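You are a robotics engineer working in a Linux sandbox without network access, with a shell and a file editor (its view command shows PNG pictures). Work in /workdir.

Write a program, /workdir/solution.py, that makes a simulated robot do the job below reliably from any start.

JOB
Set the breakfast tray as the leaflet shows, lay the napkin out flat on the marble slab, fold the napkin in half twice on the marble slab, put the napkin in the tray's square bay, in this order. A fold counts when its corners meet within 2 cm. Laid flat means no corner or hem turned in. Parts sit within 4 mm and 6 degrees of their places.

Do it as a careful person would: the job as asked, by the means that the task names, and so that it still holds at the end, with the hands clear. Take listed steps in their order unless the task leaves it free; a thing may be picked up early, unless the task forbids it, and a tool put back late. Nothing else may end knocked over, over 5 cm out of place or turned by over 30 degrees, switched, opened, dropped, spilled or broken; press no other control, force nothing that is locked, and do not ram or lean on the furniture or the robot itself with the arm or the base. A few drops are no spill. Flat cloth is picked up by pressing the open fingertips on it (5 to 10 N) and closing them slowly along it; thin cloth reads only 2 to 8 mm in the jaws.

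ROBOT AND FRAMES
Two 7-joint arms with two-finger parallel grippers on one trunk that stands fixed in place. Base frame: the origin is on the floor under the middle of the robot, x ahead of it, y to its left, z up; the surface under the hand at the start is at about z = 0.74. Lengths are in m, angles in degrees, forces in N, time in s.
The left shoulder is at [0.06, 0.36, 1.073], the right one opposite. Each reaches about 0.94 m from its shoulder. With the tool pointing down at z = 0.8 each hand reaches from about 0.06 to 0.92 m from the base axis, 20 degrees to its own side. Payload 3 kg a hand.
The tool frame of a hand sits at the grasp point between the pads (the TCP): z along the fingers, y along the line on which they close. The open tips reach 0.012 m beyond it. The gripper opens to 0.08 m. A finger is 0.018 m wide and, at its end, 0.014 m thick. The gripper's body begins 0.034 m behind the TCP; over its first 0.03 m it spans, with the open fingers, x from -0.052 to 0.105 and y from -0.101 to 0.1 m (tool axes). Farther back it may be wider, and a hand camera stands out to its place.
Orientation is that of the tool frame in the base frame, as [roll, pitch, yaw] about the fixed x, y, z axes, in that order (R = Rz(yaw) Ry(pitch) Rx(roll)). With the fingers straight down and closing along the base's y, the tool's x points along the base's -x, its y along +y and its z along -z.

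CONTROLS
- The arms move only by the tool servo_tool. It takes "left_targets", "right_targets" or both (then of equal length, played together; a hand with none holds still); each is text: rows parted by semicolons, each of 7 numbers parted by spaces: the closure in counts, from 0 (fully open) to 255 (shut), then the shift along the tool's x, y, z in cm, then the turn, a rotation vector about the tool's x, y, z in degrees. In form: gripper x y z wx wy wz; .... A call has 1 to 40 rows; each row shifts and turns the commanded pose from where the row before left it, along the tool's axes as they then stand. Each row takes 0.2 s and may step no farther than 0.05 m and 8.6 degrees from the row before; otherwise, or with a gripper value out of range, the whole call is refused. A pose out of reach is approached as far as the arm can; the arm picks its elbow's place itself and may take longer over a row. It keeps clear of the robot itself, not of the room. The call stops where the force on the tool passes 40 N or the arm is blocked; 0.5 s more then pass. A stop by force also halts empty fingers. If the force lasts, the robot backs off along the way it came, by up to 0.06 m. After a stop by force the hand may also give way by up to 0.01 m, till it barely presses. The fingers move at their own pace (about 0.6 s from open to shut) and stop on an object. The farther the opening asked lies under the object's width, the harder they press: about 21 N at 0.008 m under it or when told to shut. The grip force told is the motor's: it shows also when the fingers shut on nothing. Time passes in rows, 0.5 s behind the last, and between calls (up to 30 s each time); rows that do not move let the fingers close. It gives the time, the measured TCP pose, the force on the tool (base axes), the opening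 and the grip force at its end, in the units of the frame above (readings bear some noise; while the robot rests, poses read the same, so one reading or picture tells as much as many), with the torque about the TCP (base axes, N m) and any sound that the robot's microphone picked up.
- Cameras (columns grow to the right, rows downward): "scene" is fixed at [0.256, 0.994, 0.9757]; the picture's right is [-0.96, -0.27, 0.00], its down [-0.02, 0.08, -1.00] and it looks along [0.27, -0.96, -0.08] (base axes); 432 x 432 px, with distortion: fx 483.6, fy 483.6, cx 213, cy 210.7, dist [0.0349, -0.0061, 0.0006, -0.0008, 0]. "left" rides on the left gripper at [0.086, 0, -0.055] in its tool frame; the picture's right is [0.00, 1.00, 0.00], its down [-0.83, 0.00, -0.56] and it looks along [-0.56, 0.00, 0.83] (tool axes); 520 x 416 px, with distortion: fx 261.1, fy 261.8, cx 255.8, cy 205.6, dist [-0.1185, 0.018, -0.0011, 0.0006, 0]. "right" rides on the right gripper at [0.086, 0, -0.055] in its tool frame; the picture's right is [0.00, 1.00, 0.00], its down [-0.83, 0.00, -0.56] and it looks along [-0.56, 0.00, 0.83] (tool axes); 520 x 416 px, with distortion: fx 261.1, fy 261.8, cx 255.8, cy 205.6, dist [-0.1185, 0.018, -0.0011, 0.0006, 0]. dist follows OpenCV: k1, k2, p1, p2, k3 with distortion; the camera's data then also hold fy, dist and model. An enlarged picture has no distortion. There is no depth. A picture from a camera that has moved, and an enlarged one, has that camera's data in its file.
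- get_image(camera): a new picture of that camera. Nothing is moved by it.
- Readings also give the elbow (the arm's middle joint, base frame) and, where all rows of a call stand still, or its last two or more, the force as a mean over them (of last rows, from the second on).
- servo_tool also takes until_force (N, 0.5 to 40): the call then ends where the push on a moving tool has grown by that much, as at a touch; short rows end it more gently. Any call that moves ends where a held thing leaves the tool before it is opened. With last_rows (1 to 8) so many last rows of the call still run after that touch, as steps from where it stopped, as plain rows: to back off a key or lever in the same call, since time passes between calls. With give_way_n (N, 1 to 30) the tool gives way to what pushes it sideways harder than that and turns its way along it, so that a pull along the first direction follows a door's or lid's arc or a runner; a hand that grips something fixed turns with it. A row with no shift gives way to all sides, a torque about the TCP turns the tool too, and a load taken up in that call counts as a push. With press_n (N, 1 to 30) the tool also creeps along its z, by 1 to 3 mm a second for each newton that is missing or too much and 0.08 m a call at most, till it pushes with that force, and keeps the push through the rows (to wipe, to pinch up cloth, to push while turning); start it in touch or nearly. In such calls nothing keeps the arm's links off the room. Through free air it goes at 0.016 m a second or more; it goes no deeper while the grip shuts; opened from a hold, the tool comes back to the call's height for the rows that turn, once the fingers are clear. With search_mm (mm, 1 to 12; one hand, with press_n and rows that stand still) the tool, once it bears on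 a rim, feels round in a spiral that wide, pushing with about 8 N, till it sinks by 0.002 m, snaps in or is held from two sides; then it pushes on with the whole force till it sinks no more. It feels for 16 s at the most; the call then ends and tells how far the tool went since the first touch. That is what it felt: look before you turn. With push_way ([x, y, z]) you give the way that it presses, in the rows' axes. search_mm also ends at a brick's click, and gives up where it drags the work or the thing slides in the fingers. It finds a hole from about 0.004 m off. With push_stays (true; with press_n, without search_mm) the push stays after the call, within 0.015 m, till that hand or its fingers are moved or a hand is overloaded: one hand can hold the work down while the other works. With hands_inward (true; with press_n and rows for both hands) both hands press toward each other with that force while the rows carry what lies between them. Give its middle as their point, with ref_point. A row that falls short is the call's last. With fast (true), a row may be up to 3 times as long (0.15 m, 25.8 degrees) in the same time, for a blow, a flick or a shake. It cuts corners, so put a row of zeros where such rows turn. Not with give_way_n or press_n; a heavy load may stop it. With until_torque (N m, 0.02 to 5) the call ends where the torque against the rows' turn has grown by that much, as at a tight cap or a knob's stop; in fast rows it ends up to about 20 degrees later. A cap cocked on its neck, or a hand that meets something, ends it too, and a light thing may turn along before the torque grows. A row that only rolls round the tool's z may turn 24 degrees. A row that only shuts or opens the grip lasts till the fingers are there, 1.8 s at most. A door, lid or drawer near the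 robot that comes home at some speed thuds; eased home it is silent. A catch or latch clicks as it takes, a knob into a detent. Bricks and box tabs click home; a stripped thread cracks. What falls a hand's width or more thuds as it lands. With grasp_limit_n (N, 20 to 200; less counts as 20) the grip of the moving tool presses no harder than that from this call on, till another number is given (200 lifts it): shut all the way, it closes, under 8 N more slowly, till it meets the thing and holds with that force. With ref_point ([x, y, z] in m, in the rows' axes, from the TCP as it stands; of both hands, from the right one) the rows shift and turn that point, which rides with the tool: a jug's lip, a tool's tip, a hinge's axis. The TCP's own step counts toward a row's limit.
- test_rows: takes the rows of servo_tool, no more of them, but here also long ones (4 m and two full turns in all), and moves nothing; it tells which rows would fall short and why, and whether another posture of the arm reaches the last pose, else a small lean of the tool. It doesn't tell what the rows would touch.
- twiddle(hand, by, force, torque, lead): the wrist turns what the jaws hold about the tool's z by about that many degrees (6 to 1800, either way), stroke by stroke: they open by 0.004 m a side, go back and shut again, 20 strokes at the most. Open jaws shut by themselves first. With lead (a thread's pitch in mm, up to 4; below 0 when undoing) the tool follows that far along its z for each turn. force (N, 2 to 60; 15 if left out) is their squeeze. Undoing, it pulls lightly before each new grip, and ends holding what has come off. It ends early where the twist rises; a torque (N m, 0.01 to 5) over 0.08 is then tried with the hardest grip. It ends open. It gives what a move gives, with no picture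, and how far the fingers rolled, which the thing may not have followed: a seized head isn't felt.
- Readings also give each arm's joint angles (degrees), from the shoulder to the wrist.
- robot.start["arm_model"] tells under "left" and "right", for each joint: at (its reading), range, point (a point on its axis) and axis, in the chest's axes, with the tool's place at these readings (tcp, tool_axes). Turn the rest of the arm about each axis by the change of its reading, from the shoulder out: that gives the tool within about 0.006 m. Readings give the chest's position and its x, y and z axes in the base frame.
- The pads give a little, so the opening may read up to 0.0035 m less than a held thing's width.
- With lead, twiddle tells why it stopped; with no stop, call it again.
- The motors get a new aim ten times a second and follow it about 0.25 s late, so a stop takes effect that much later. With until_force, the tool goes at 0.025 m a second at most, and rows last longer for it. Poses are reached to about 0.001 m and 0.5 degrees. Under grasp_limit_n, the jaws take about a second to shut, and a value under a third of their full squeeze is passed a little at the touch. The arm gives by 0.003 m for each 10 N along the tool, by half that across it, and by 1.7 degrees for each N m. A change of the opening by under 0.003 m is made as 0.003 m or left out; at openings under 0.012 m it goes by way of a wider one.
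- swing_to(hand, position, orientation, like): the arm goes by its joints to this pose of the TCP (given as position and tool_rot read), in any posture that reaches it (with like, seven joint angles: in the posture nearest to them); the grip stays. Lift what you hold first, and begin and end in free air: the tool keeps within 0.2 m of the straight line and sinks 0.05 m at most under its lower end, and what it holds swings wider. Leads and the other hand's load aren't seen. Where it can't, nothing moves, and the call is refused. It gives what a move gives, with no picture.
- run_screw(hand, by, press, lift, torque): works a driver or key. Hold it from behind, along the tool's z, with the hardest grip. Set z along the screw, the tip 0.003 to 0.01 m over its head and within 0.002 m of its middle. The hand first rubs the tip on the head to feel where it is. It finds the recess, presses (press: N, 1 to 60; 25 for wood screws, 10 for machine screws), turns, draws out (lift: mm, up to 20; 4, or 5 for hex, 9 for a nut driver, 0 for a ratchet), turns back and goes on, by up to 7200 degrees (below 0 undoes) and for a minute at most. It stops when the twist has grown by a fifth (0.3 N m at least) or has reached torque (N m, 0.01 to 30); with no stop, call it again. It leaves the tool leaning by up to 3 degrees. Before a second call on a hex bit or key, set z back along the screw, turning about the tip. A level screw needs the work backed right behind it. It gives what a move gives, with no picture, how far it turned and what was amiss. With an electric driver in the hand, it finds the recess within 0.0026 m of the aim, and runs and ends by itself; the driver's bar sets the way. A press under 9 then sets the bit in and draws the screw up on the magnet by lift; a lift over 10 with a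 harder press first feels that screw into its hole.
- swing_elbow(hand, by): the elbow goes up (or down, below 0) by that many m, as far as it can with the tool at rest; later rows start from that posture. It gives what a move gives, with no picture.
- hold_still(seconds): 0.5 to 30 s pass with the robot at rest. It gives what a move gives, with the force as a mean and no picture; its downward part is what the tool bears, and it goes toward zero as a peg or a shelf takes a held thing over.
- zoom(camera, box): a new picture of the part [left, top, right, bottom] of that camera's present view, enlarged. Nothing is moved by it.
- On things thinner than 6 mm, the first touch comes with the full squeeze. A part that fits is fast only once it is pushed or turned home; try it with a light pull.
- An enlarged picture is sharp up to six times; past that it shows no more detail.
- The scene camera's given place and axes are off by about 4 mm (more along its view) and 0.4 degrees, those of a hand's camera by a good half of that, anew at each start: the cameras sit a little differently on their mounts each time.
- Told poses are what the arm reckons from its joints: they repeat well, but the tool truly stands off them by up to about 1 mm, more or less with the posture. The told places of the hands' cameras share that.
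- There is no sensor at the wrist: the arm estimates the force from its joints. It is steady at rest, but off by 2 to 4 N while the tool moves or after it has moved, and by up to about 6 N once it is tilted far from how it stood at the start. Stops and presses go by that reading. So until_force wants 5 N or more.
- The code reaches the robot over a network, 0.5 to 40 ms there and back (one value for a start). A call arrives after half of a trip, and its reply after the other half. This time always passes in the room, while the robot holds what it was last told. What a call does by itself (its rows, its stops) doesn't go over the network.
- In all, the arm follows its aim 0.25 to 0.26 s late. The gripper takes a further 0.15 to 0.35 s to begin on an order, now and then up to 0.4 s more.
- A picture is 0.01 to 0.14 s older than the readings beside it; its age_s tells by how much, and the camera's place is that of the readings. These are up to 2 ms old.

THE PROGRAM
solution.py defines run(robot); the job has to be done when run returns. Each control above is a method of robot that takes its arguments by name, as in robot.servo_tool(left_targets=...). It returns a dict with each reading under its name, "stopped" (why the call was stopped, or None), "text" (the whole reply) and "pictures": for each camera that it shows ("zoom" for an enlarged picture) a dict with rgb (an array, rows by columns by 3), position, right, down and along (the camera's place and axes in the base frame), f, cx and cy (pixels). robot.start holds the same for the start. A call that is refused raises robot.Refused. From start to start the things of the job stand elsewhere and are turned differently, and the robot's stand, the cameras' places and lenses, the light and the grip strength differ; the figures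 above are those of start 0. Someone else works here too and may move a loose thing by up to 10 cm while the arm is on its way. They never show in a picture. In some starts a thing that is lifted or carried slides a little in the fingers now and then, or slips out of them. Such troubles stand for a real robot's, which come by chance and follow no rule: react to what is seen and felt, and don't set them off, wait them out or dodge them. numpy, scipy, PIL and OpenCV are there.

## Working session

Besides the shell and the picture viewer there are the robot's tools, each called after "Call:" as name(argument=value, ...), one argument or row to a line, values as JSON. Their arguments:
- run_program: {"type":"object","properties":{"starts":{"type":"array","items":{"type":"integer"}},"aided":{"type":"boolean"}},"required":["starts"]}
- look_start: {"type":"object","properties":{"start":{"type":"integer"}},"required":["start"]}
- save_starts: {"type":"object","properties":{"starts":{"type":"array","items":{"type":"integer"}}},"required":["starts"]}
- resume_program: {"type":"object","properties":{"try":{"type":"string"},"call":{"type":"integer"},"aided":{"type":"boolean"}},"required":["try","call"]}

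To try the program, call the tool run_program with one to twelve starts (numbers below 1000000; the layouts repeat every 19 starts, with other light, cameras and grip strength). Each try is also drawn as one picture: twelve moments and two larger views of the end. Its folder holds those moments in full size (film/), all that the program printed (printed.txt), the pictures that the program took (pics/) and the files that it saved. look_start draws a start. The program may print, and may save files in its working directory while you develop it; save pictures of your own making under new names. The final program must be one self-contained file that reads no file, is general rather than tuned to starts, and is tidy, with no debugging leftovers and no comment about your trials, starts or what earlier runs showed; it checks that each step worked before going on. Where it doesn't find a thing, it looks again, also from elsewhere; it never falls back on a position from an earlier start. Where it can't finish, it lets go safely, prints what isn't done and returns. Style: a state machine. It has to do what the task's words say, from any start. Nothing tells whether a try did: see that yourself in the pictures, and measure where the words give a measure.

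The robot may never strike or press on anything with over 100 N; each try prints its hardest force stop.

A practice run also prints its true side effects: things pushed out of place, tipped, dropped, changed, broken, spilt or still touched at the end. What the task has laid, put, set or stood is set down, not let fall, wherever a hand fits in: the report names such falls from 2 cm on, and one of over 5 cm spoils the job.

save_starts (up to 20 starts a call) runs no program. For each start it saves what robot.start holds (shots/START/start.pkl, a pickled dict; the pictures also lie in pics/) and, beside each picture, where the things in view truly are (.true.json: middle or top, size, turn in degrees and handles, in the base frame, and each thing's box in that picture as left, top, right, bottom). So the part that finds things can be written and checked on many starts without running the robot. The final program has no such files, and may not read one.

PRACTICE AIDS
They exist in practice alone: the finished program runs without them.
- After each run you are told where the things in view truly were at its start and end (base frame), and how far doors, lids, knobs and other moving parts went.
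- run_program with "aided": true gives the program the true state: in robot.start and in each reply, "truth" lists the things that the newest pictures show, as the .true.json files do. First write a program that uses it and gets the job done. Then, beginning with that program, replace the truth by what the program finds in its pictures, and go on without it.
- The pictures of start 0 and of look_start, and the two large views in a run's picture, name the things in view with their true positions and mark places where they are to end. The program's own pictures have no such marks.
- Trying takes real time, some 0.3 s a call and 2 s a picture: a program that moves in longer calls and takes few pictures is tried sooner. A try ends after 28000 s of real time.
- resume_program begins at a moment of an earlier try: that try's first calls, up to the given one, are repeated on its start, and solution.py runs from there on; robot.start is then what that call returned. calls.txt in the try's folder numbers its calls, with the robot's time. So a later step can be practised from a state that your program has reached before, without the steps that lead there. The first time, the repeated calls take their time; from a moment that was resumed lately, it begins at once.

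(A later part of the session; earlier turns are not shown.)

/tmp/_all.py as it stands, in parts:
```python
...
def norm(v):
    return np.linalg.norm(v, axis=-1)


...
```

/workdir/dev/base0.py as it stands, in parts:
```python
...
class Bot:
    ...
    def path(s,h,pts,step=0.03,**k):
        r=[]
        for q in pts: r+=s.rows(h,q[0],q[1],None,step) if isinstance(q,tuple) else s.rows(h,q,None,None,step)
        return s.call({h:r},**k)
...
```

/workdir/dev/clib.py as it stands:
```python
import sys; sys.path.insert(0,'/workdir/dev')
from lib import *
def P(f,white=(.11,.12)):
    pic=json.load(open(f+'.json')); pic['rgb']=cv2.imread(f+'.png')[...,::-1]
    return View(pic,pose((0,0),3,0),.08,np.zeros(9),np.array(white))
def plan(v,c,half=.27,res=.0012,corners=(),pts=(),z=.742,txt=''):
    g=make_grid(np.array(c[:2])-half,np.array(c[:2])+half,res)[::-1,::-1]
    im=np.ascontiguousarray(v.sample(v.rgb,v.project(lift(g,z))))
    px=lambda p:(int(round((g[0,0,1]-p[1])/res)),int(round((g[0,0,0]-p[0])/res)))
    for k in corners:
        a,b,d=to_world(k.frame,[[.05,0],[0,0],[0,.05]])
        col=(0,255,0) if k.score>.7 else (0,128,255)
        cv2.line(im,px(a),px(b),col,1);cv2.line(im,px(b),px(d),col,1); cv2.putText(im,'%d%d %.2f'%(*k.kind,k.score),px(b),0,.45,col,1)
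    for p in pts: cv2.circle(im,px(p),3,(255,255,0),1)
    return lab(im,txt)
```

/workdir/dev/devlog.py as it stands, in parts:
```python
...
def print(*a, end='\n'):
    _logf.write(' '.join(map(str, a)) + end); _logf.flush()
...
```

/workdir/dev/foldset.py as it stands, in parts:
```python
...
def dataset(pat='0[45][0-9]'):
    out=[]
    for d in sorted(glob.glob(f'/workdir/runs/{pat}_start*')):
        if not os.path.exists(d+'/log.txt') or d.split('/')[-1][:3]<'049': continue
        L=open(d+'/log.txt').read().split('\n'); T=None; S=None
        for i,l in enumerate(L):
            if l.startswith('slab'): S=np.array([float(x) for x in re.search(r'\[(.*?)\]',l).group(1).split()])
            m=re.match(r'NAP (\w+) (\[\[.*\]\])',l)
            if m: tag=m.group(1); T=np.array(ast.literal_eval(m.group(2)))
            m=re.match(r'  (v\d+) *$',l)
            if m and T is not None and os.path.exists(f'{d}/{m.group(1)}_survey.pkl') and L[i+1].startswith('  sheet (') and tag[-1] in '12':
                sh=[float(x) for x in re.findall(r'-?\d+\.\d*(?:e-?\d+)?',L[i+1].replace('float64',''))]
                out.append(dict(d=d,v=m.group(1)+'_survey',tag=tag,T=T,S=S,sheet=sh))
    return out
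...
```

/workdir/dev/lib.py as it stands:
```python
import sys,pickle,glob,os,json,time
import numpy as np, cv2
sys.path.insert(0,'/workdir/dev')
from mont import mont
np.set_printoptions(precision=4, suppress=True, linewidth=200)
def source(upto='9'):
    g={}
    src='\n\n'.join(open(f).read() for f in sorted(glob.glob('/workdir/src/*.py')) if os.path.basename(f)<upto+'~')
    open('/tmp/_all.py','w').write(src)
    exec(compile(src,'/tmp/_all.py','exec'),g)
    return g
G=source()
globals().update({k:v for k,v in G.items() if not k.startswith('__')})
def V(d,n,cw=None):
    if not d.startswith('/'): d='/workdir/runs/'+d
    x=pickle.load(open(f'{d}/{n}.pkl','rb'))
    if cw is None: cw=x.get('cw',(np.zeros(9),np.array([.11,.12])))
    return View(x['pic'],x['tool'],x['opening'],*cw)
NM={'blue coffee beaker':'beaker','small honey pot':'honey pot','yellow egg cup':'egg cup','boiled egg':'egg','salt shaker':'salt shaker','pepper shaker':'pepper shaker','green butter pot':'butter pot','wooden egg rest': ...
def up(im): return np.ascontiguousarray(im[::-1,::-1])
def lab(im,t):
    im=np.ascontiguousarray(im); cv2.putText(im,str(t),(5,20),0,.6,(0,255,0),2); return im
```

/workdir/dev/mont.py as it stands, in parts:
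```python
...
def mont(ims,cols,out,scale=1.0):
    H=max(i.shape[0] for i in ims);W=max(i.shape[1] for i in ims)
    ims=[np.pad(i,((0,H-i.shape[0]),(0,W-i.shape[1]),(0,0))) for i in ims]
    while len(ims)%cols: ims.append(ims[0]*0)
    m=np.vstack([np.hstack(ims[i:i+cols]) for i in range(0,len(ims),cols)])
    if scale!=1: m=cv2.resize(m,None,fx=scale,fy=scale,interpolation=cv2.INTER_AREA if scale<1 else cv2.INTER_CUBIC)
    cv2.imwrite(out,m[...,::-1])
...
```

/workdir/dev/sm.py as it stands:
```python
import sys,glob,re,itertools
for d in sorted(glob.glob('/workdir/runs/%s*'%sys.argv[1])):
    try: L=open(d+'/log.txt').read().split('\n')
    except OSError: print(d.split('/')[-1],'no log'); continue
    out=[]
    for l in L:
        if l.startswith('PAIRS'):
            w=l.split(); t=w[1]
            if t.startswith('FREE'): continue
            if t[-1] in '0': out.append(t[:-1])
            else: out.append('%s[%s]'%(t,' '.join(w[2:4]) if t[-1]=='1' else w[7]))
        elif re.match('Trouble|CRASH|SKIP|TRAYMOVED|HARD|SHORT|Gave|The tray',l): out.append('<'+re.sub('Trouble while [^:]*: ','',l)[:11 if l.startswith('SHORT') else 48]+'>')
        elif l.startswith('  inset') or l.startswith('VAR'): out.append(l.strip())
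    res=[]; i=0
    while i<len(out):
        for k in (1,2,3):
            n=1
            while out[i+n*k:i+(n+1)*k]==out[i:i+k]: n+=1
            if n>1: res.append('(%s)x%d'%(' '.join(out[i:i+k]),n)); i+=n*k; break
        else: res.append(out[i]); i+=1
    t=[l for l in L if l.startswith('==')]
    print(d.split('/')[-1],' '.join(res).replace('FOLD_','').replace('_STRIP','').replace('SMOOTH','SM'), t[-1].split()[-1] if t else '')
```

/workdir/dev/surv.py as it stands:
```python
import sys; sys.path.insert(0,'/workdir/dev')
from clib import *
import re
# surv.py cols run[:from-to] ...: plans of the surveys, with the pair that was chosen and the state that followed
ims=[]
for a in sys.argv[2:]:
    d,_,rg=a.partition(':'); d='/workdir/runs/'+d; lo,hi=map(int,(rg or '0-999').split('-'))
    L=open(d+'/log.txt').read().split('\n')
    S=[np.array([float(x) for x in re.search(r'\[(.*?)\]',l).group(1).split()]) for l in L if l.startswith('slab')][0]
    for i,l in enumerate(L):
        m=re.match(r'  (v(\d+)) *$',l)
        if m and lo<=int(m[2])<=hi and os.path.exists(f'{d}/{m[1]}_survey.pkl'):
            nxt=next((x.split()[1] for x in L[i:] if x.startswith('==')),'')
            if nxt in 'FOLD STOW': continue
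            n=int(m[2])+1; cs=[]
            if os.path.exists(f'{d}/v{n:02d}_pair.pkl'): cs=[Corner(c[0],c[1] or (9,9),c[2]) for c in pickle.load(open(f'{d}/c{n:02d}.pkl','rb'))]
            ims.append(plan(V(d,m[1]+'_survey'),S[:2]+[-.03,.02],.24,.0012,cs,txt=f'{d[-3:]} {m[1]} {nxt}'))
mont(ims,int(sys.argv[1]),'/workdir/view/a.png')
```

View /workdir/view/a.png

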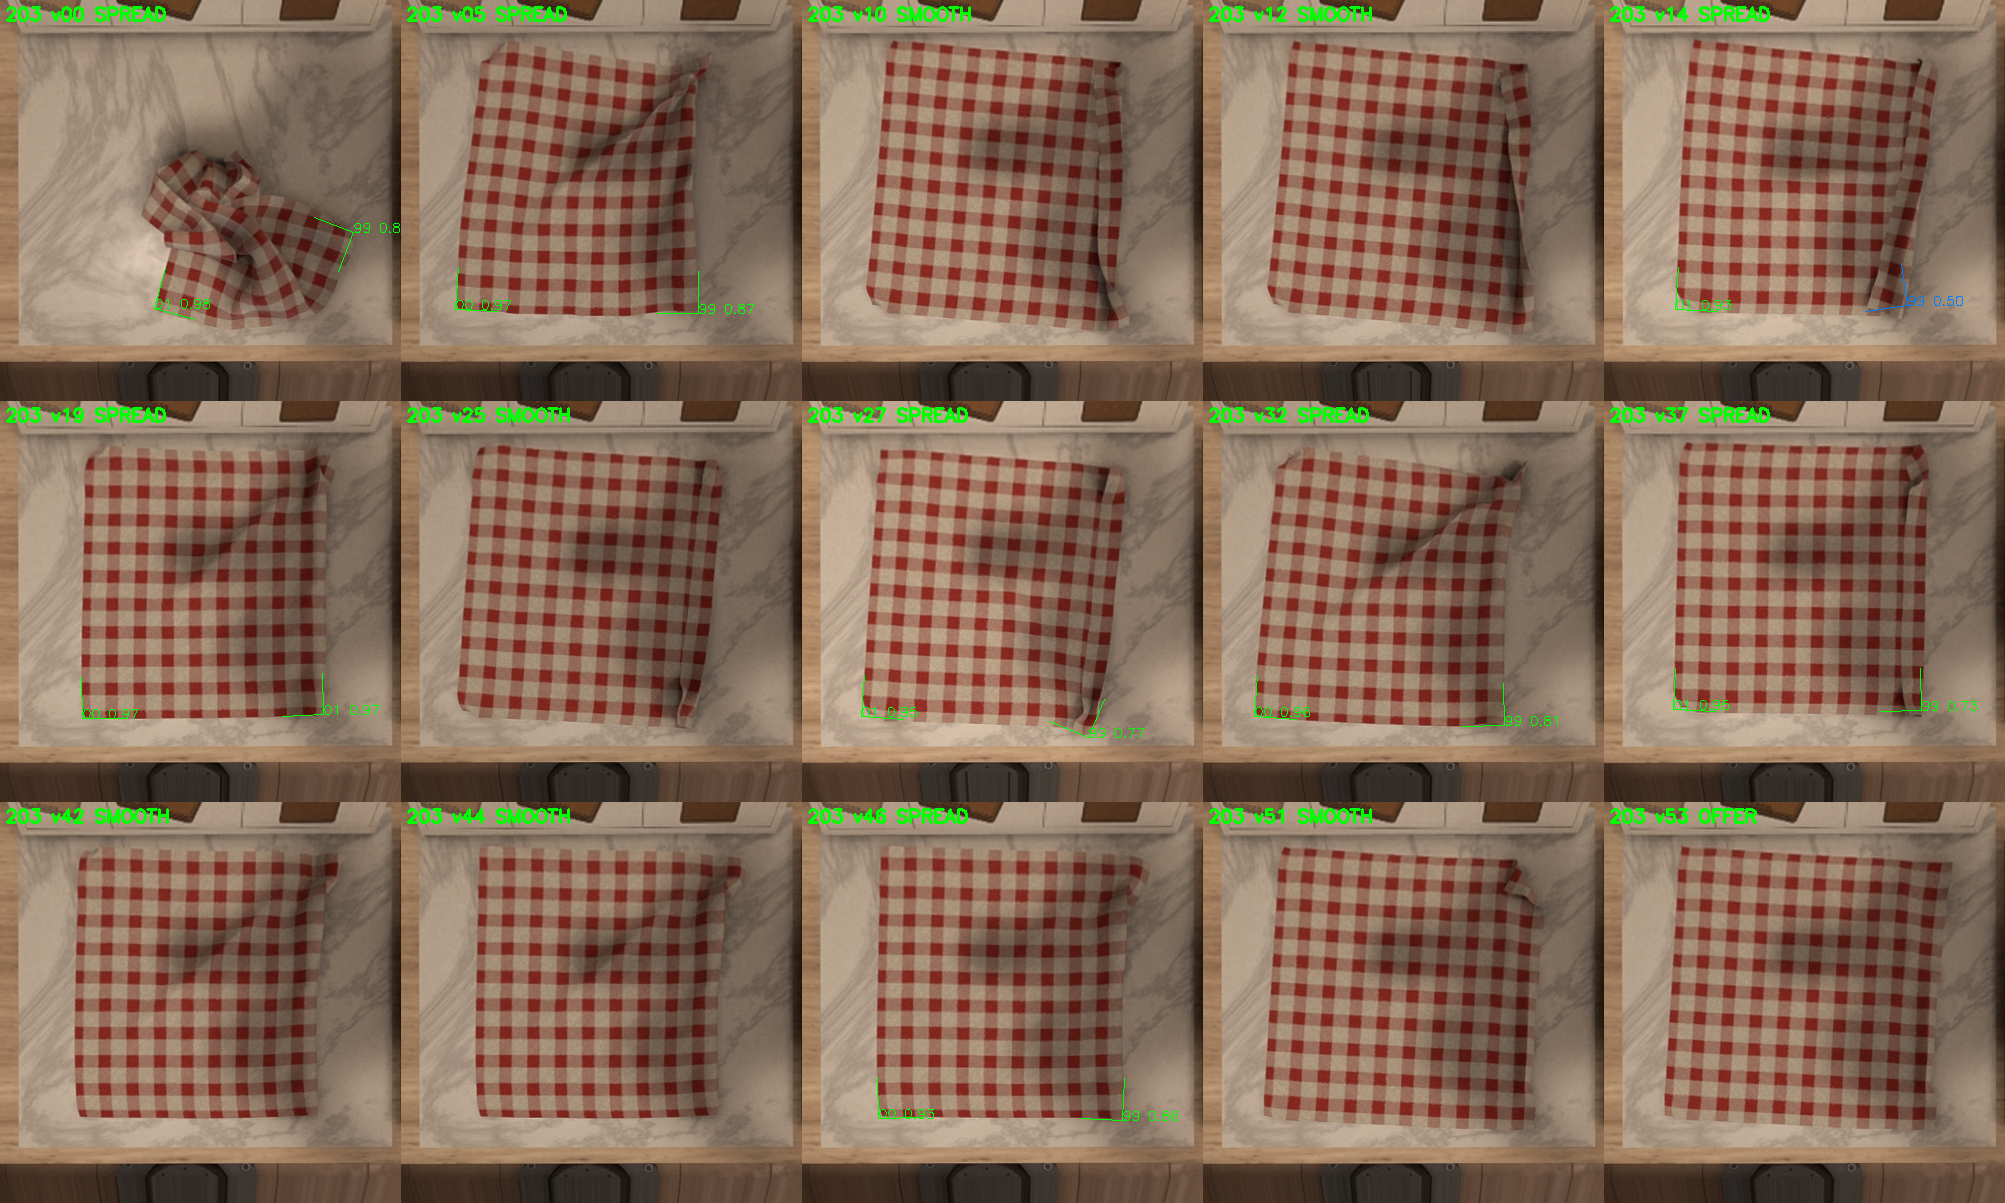

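```bash
cd /workdir && python3 dev/surv.py 6 056_start194:42-99 056_start195:0-35 056_start196:42-99 && python3 -c "
import cv2; im=cv2.imread('/workdir/view/a.png'); print(im.shape); cv2.imwrite('/workdir/view/a.png',cv2.resize(im,None,fx=.8,fy=.8,interpolation=cv2.INTER_AREA))"
```

```text
(1604, 2406, 3)
```

View /workdir/view/a.png

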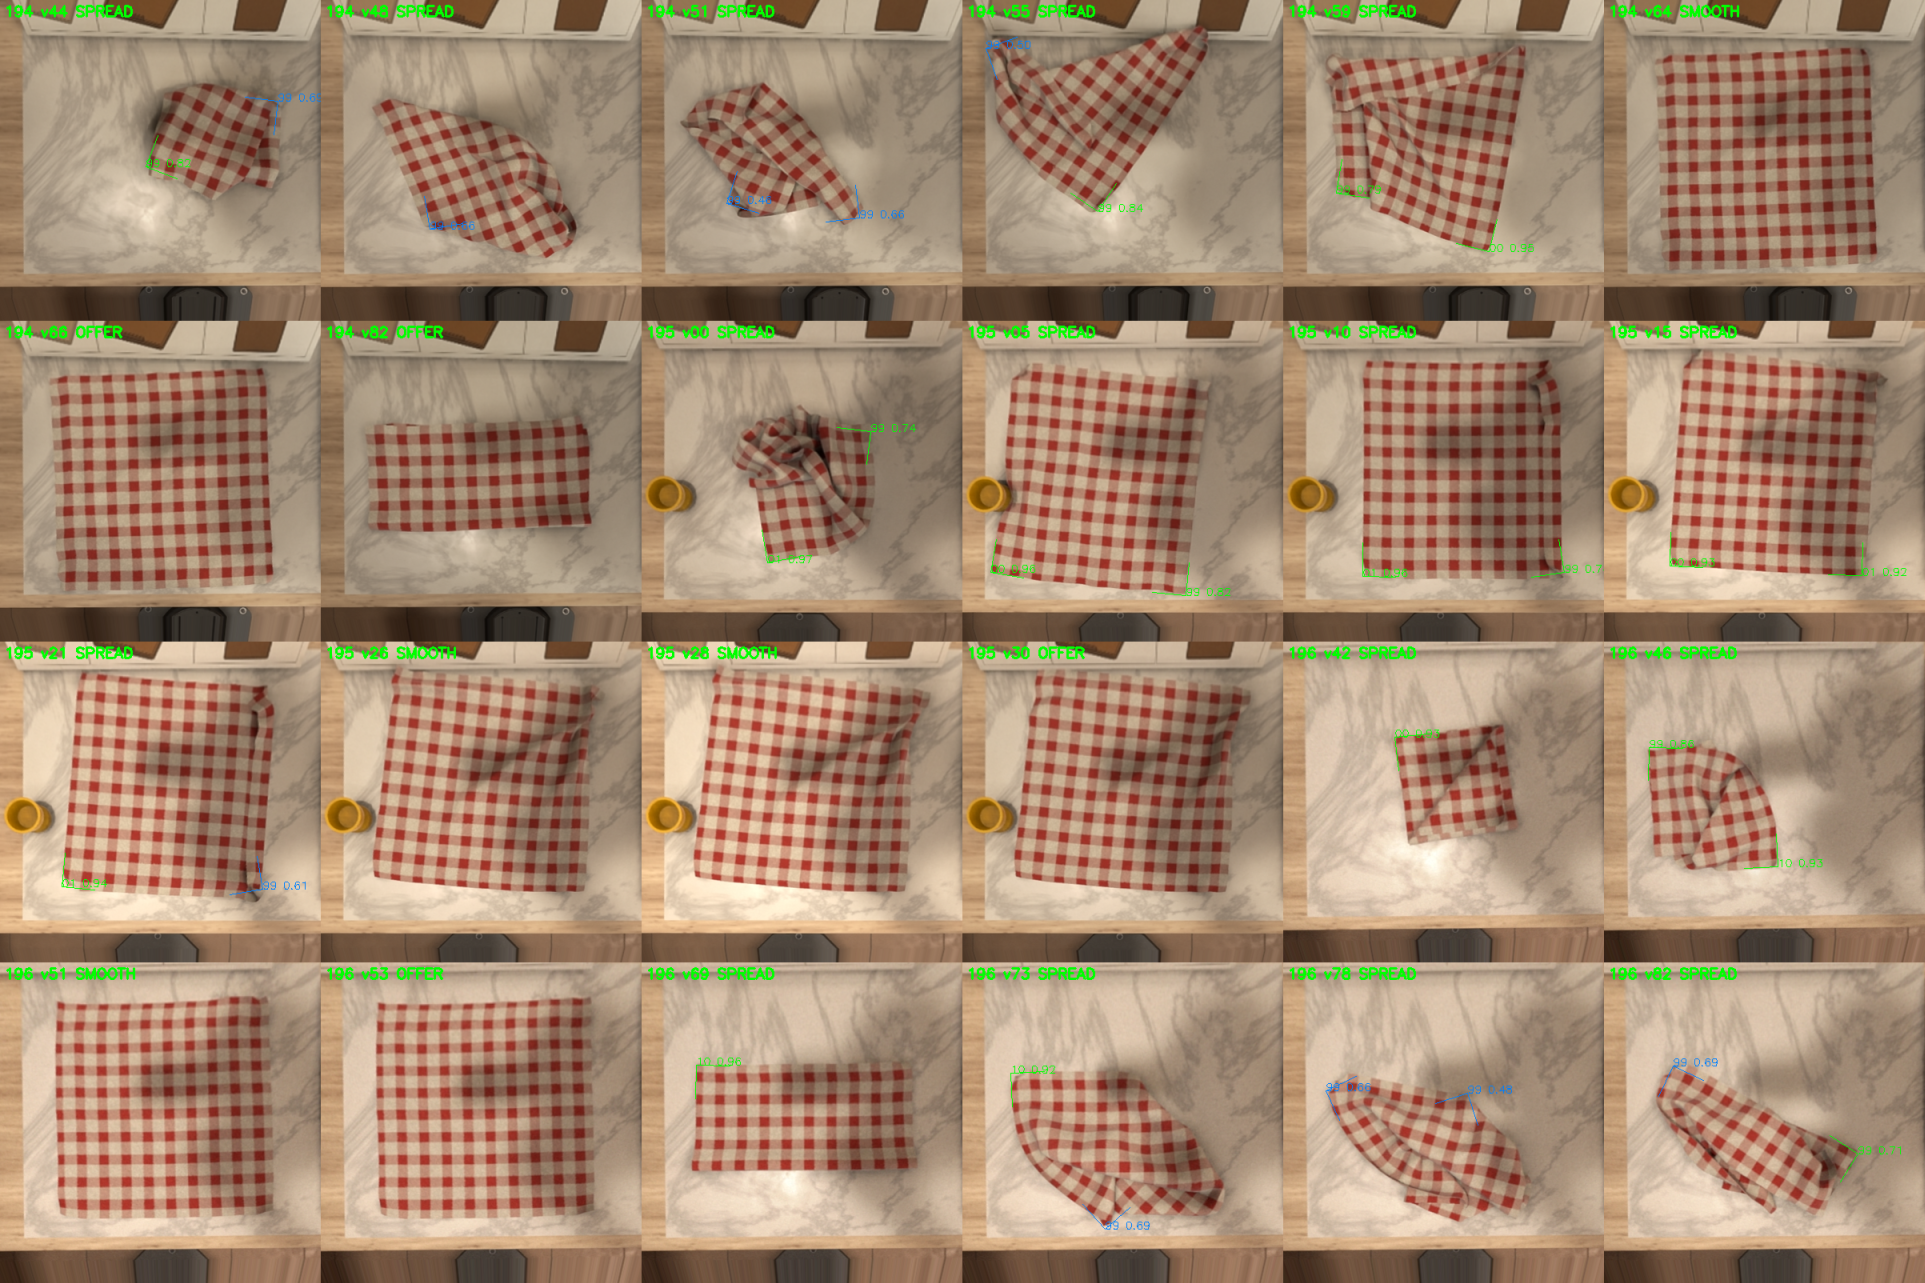

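```bash
cd /workdir && for r in 052 053 054; do python3 dev/sm.py $r | sed -E 's/\[[^]]*\]//g; s/\(?stow\)?(x[0-9])? ?//g' | cut -c1-230; done; cat > /tmp/a.py <<'E'
import sys; sys.path.insert(0,'/workdir/dev')
from clib import *
import re
ims=[]
for d in sorted(glob.glob('/workdir/runs/05[2346]_*')):
    if not os.path.exists(d+'/log.txt'): continue
    L=open(d+'/log.txt').read().split('\n')
    S=[np.array([float(x) for x in re.search(r'\[(.*?)\]',l).group(1).split()]) for l in L if l.startswith('slab')]
    if not S: continue
    S=S[0]
    vs=[(i,m[1]) for i,l in enumerate(L) for m in [re.match(r'  (v(\d+)) *$',l)] if m and os.path.exists(f'{d}/{m[1]}_survey.pkl')]
    for i,l in enumerate(L):
        if l.startswith('== HANG'):
            b=[v for j,v in vs if j<i][-1:]+[v for j,v in vs if j>i][:1]
            for v in b: ims.append(plan(V(d,v+'_survey'),S[:2]+[-.03,.02],.24,.0016,txt=f'{d[-12:]} {v}'))
mont(ims,6,'/workdir/view/a.png')
E
python3 /tmp/a.py
```

```text
052_start190 (<the left hand cannot get at the napkin.>)x2 <the right hand cannot get at the napkin.> (SPREAD)x5 <the napkin was not carried (stopped in row 30 (r> MIDDLE SPREAD OFFER HANG_OUT <SHORT left > <there is no view of th
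052_start191 <the right hand cannot get at the napkin.> (SPREAD)x2 (OFFER MIDDLE)x2 (SPREAD)x2 (<the left hand cannot get at the napkin.>)x2 SPREAD <SHORT left > <the left hand was stopped on its way (fell short> (SPREAD)x3 <Gave 
052_start192 (<the left hand cannot get at the napkin.>)x2 <SHORT left > (SPREAD)x2 <the left hand cannot get at the napkin.> <SHORT left > <the napkin was not carried (fell short).> <SHORT left > SPREAD OFFER MIDDLE (SPREAD)x2 <t
052_start193 <the left hand cannot get at the napkin.> <the right hand cannot get at the napkin.> <SHORT left > (SPREAD)x2 <HARD 322.7 {} stopped in row 4 (right hand): the> SPREAD <SHORT right> <the napkin was not carried (fell s
052_start194 SPREAD (OFFER)x4 HANG_OUT <SHORT left > (MIDDLE OFFER)x2 SPREAD (OFFER)x2 MIDDLE (OFFER)x5 <SHORT left > (SPREAD)x3 <SHORT right> OFFER SPREAD (OFFER MIDDLE)x2 OFFER <HARD 918.3 {'press_n': 7} stopped in row 4 (left> 
052_start195 <the left hand cannot get at the napkin.> SPREAD <SHORT left > <the left hand was stopped on its way (fell short> (SPREAD)x2 <the right hand cannot get at the napkin.> <the left hand cannot get at the napkin.> <SHORT 
052_start196 SPREAD (OFFER MIDDLE)x3 (OFFER)x3 MIDDLE <the napkin was not caught.> <the left hand cannot get at the napkin.> (SPREAD)x3 OFFER MIDDLE (OFFER)x3 <the napkin was not caught.> (SPREAD)x3 <the left hand cannot get at th
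052_start197 SPREAD (OFFER MIDDLE)x5 (OFFER)x2 SPREAD (OFFER)x3 (<the napkin's end was not caught.>)x12 <Gave up: time> 897.9
052_start198 <the left hand cannot get at the napkin.> <SHORT left > (SPREAD)x2 (OFFER MIDDLE)x12 OFFER <Gave up sliding the napkin onto the slab. Not do> 638.7
052_start200 SPREAD OFFER HANG_OUT SPREAD (OFFER)x2 HANG_OUT SPREAD OFFER HANG_OUT SPREAD <SHORT left > (SPREAD)x3 (OFFER)x2 HANG_OUT (OFFER)x3 HANG_OUT <Gave up: time> 893.8
052_start201 <SHORT left > <the left hand was stopped on its way (fell short> (SPREAD)x3 <the right hand cannot get at the napkin.> (SPREAD)x2 (<the napkin is nowhere to be seen.>)x13 <Gave up: time> 895.7
052_start205 <the left hand cannot get at the napkin.> <SHORT left > SPREAD <the napkin slipped.> (SPREAD)x3 (OFFER)x2 HANG_OUT (SPREAD)x3 <the right hand cannot get at the napkin.> (SPREAD)x2 <Gave up laying the napkin flat. Not 
053_start190 (SPREAD)x2 OFFER (<SHORT right> <the fingers did not get under the napkin.>)x12 <Gave up hanging the napkin out from a hem. Not d> 662.7
053_start191 <SHORT left > SPREAD SM OFFER HANG_OUT MIDDLE SM SPREAD SM OFFER FOLD1 OFFER1 OFFER1 FOLD2 OFFER2 STOW2 CENTRE2 <The tray is set, and the napkin lies folded in i> 675.4
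053_start192 <SHORT left > <the left hand was stopped on its way (fell short> <SHORT left > (SPREAD)x2 SM OFFER FOLD1 OFFER1 OFFER1 FOLD2 OFFER2 OFFER2 STOW2 CENTRE2 <The tray is set, and the napkin lies folded in i> 551.8
053_start193 (SPREAD)x6 SM OFFER FOLD1 OFFER1 FOLD2 OFFER2 STOW2 CENTRE2 <The tray is set, and the napkin lies folded in i> 746.0
053_start194 SPREAD SM (OFFER)x2 FOLD1 OFFER1 OFFER1 FOLD2 OFFER2 STOW2 CENTRE2 <The tray is set, and the napkin lies folded in i> 458.9
053_start195 SPREAD <the napkin was not carried (stopped in row 33 (r> SM MIDDLE OFFER FOLD1 OFFER1 OFFER1 FOLD2 OFFER2 STOW2 <The tray is set, and the napkin lies folded in i> 523.4
053_start196 <SHORT left > SPREAD SM OFFER FOLD1 OFFER1 OFFER1 FOLD2 OFFER2 STOW2 CENTRE2 <The tray is set, and the napkin lies folded in i> 436.4
053_start197 SPREAD SM OFFER FOLD1 OFFER1 OFFER1 FOLD2 OFFER2 STOW2 <The tray is set, and the napkin lies folded in i> 424.6
053_start198 <SHORT left > <the napkin was not carried (fell short).> <SHORT left > SM OFFER FOLD1 OFFER1 FOLD2 OFFER2 STOW2 <The tray is set, and the napkin lies folded in i> 384.5
053_start200 <SHORT left > <the napkin was not carried (fell short).> <SHORT left > SM OFFER FOLD1 OFFER1 OFFER1 FOLD2 OFFER2 STOW2 CENTRE2 <The tray is set, and the napkin lies folded in i> 457.9
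053_start201 (SPREAD)x2 SM OFFER HANG_OUT SM SPREAD SM OFFER FOLD1 OFFER1 OFFER1 OFFER1 OFFER1 OFFER1 FOLD2 OFFER2 STOW2 CENTRE2 <Gave up: time> 891.4
053_start205 <SHORT left > SPREAD OFFER HANG_OUT MIDDLE SM OFFER FOLD1 OFFER1 FOLD2 OFFER2 STOW2 CENTRE2 <The tray is set, and the napkin lies folded in i> 482.8
054_start190 (SPREAD)x2 SM OFFER FOLD1 OFFER1 OFFER1 FOLD2 OFFER2 STOW2 <The tray is set, and the napkin lies folded in i> 557.9
054_start191 SPREAD SM MIDDLE OFFER FOLD1 (OFFER1)x2 OFFER1 FOLD2 OFFER2 STOW2 <The tray is set, and the napkin lies folded in i> 533.8
054_start192 <SHORT left > <HARD 109.2 {'until_force': 15} stopped in row 4 > (<SHORT left > <the left hand was stopped on its way (fell short>)x2 (SPREAD)x4 OFFER MIDDLE SM OFFER HANG_OUT SM OFFER FOLD1 OFFER1 OFFER1 FOLD2 (OFFER
054_start193 SPREAD SM OFFER FOLD1 OFFER1 OFFER1 FOLD2 OFFER2 STOW2 <The tray is set, and the napkin lies folded in i> 445.4
054_start194 SPREAD SM OFFER FOLD1 OFFER1 MIDDLE1 OFFER1 FOLD2 OFFER2 STOW2 <The tray is set, and the napkin lies folded in i> 472.9
054_start199 <SHORT right> SPREAD SM OFFER FOLD1 OFFER1 OFFER1 FOLD2 OFFER2 STOW2 <The tray is set, and the napkin lies folded in i> 477.5
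054_start200 <SHORT left > SPREAD SM OFFER FOLD1 (OFFER1)x2 FOLD2 OFFER2 STOW2 <The tray is set, and the napkin lies folded in i> 504.2
054_start202 <HARD 154.6 {} stopped in row 3 (left hand): the > SPREAD SM OFFER HANG_OUT MIDDLE SPREAD SM OFFER FOLD1 OFFER1 OFFER1 FOLD2 OFFER2 STOW2 <The tray is set, and the napkin lies folded in i> 719.0
054_start203 (SPREAD)x3 OFFER HANG_OUT (SM SPREAD)x4 SM <Gave up: time> 890.8
054_start205 (<SHORT left >)x2 SPREAD <SHORT right> SPREAD SM OFFER FOLD1 OFFER1 FOLD2 OFFER2 STOW2 <The tray is set, and the napkin lies folded in i> 501.9
054_start207 <HARD 105.4 {} stopped in row 16 (left hand): the> SPREAD (OFFER)x2 HANG_OUT MIDDLE SPREAD SM OFFER FOLD1 OFFER1 OFFER1 FOLD2 OFFER2 STOW2 <The tray is set, and the napkin lies folded in i> 654.2
054_start208 (SPREAD SM)x2 OFFER FOLD1 OFFER1 FOLD2 OFFER2 STOW2 <The tray is set, and the napkin lies folded in i> 533.8
```

View /workdir/view/a.png

```text
read_image /workdir/view/a.png failed: ret.returncode=1, ret.stderr=b'convert: the picture is 1806x4214 pixels; each side may be at most 4096\n'
```

```bash
cd /workdir && sed -i "s/05\[2346\]/05[346]/" /tmp/a.py && sed -i "s/if not S: continue/if not S or d.endswith('053_start190'): continue/" /tmp/a.py && python3 /tmp/a.py
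```

```text
(no output)
```

View /workdir/view/a.png

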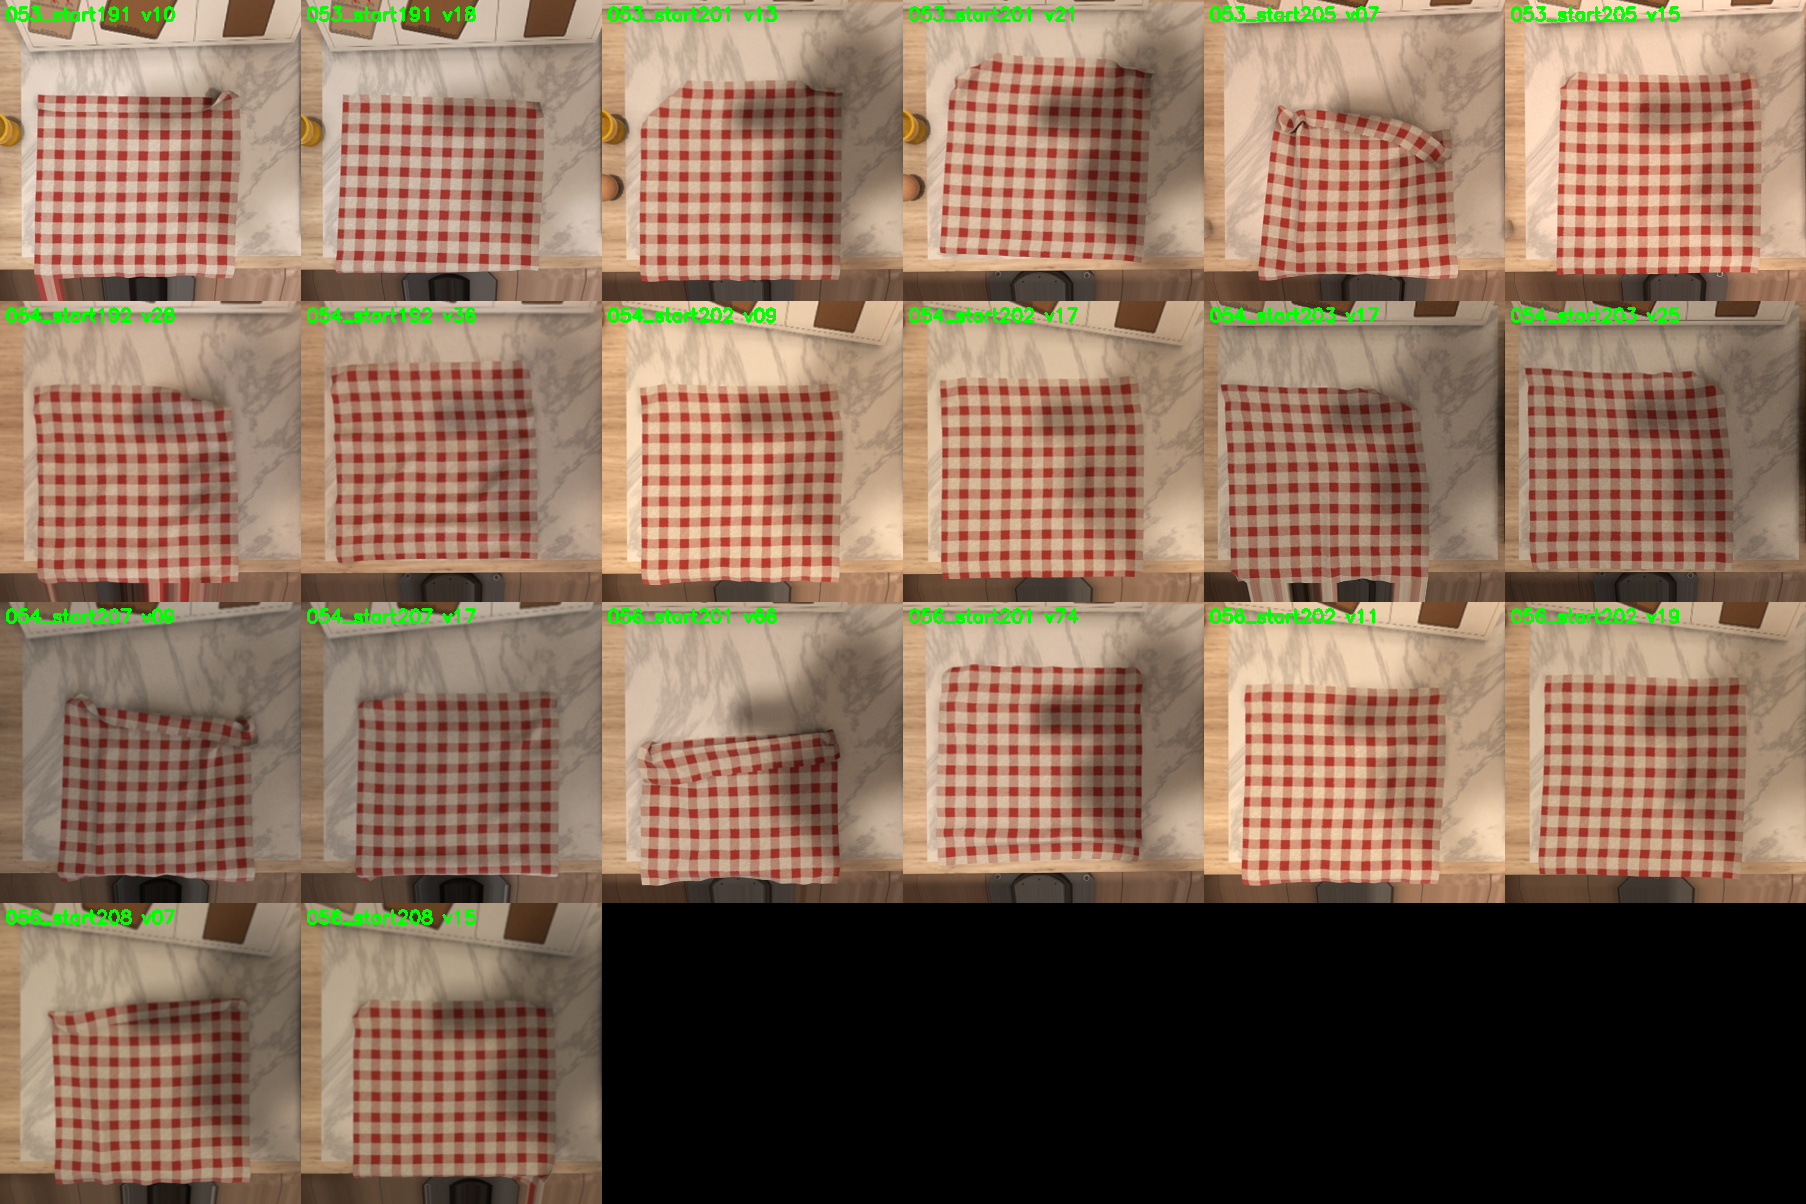

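```bash
cd /workdir && cat > /tmp/a.py <<'E'
import sys; sys.path.insert(0,'/workdir/dev')
from foldset import *
ims=[]
for r in dataset('056'):
    T=r['T']; p=sorted(norm(T[i]-T[j])*1000 for i in range(4) for j in range(i))
    if r['tag']=='FOLD1' and p[1]>13.5:
        v=V(r['d'],r['v'])
        n=int(r['v'][1:3])
        prev=sorted(glob.glob(r['d']+'/v*_survey.pkl')); prev=[os.path.basename(f)[:-4] for f in prev if int(os.path.basename(f)[1:3])<n]
        L=open(r['d']+'/log.txt').read().split('\n')
        i=L.index('  '+prev[-2][:3]+' ') if '  '+prev[-2][:3]+' ' in L else L.index('  '+prev[-2][:3])
        T0=np.array(ast.literal_eval(re.search(r'\[\[.*\]\]',[l for l in L[:i] if l.startswith('NAP')][-1])[0]))
        print(r['d'][-3:],[l for l in L[i:] if l.startswith('  flat')][0][:200]); print(T0,T)
        v0=V(r['d'],prev[-2])
        for k in range(4): ims.append(plan(v0,T0[k],.045,.0003,pts=T0[:,:2],z=.743,txt='%s flat %d z%d'%(r['d'][-3:],k,(T0[k,2]-.74)*1000)))
        for y in (T[:,1].argmax(),T[:,1].argmin()): ims.append(plan(v,T[y],.045,.0003,pts=T[:,:2],z=.745,txt='fold'))
mont(ims,6,'/workdir/view/a.png')
E
python3 /tmp/a.py | tr -d '\n' | sed 's/  */ /g; s/\(19[0-9]\|20[0-9]\) flat/\n&/g'
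```

```text
194 flat 11 0.97 [ 0.3473 0.2585 -89.3358] 10 0.98 [ 0.3585 -0.0636 2.6875] 01 0.94 [ 0.6657 0.2705 -177.0235] 00 0.93 [ 0.6797 -0.0509 93.121 ][[ 0.675 -0.043 0.75 ] [ 0.359 -0.058 0.741] [ 0.349 0.259 0.741] [ 0.663 0.27 0.746]] [[ 0.585 -0.049 0.749] [ 0.603 -0.038 0.752] [ 0.592 0.278 0.749] [ 0.595 0.263 0.745]]
201 flat 01 0.97 [ 0.3676 0.044 -86.8339] 11 0.98 [ 0.3862 -0.2782 5.7675] 00 0.88 [ 0.6856 0.0686 -175.3887] 10 0.90 [ 0.7057 -0.2533 93.0216][[ 0.686 0.065 0.741] [ 0.367 0.048 0.741] [ 0.387 -0.266 0.753] [ 0.7 -0.247 0.752]] [[ 0.596 0.094 0.741] [ 0.597 0.105 0.752] [ 0.602 -0.212 0.749] [ 0.585 -0.218 0.749]]
202 flat 01 0.98 [ 0.4778 0.1335 -93.4754] 11 0.98 [ 0.4656 -0.1904 -0.7295] 00 0.95 [ 0.7988 0.1176 -182.7528] 10 0.96 [ 0.7878 -0.2006 88.5479][[ 0.797 0.113 0.749] [ 0.784 -0.198 0.752] [ 0.464 -0.191 0.741] [ 0.478 0.131 0.741]] [[ 0.696 0.136 0.748] [ 0.699 -0.18 0.75 ] [ 0.689 -0.19 0.747] [ 0.7 0.128 0.751]]
208 flat 01 0.93 [ 0.4065 0.2332 -94.344 ] 11 0.97 [ 0.3916 -0.0907 -1.5981] 00 0.90 [ 0.7244 0.2175 -181.8871] 10 0.95 [ 0.7159 -0.0999 89.5581][[ 0.721 0.211 0.748] [ 0.708 -0.098 0.754] [ 0.389 -0.091 0.741] [ 0.411 0.223 0.747]] [[ 0.644 0.205 0.746] [ 0.646 -0.109 0.751] [ 0.629 -0.112 0.758] [ 0.647 0.202 0.75 ]]
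```

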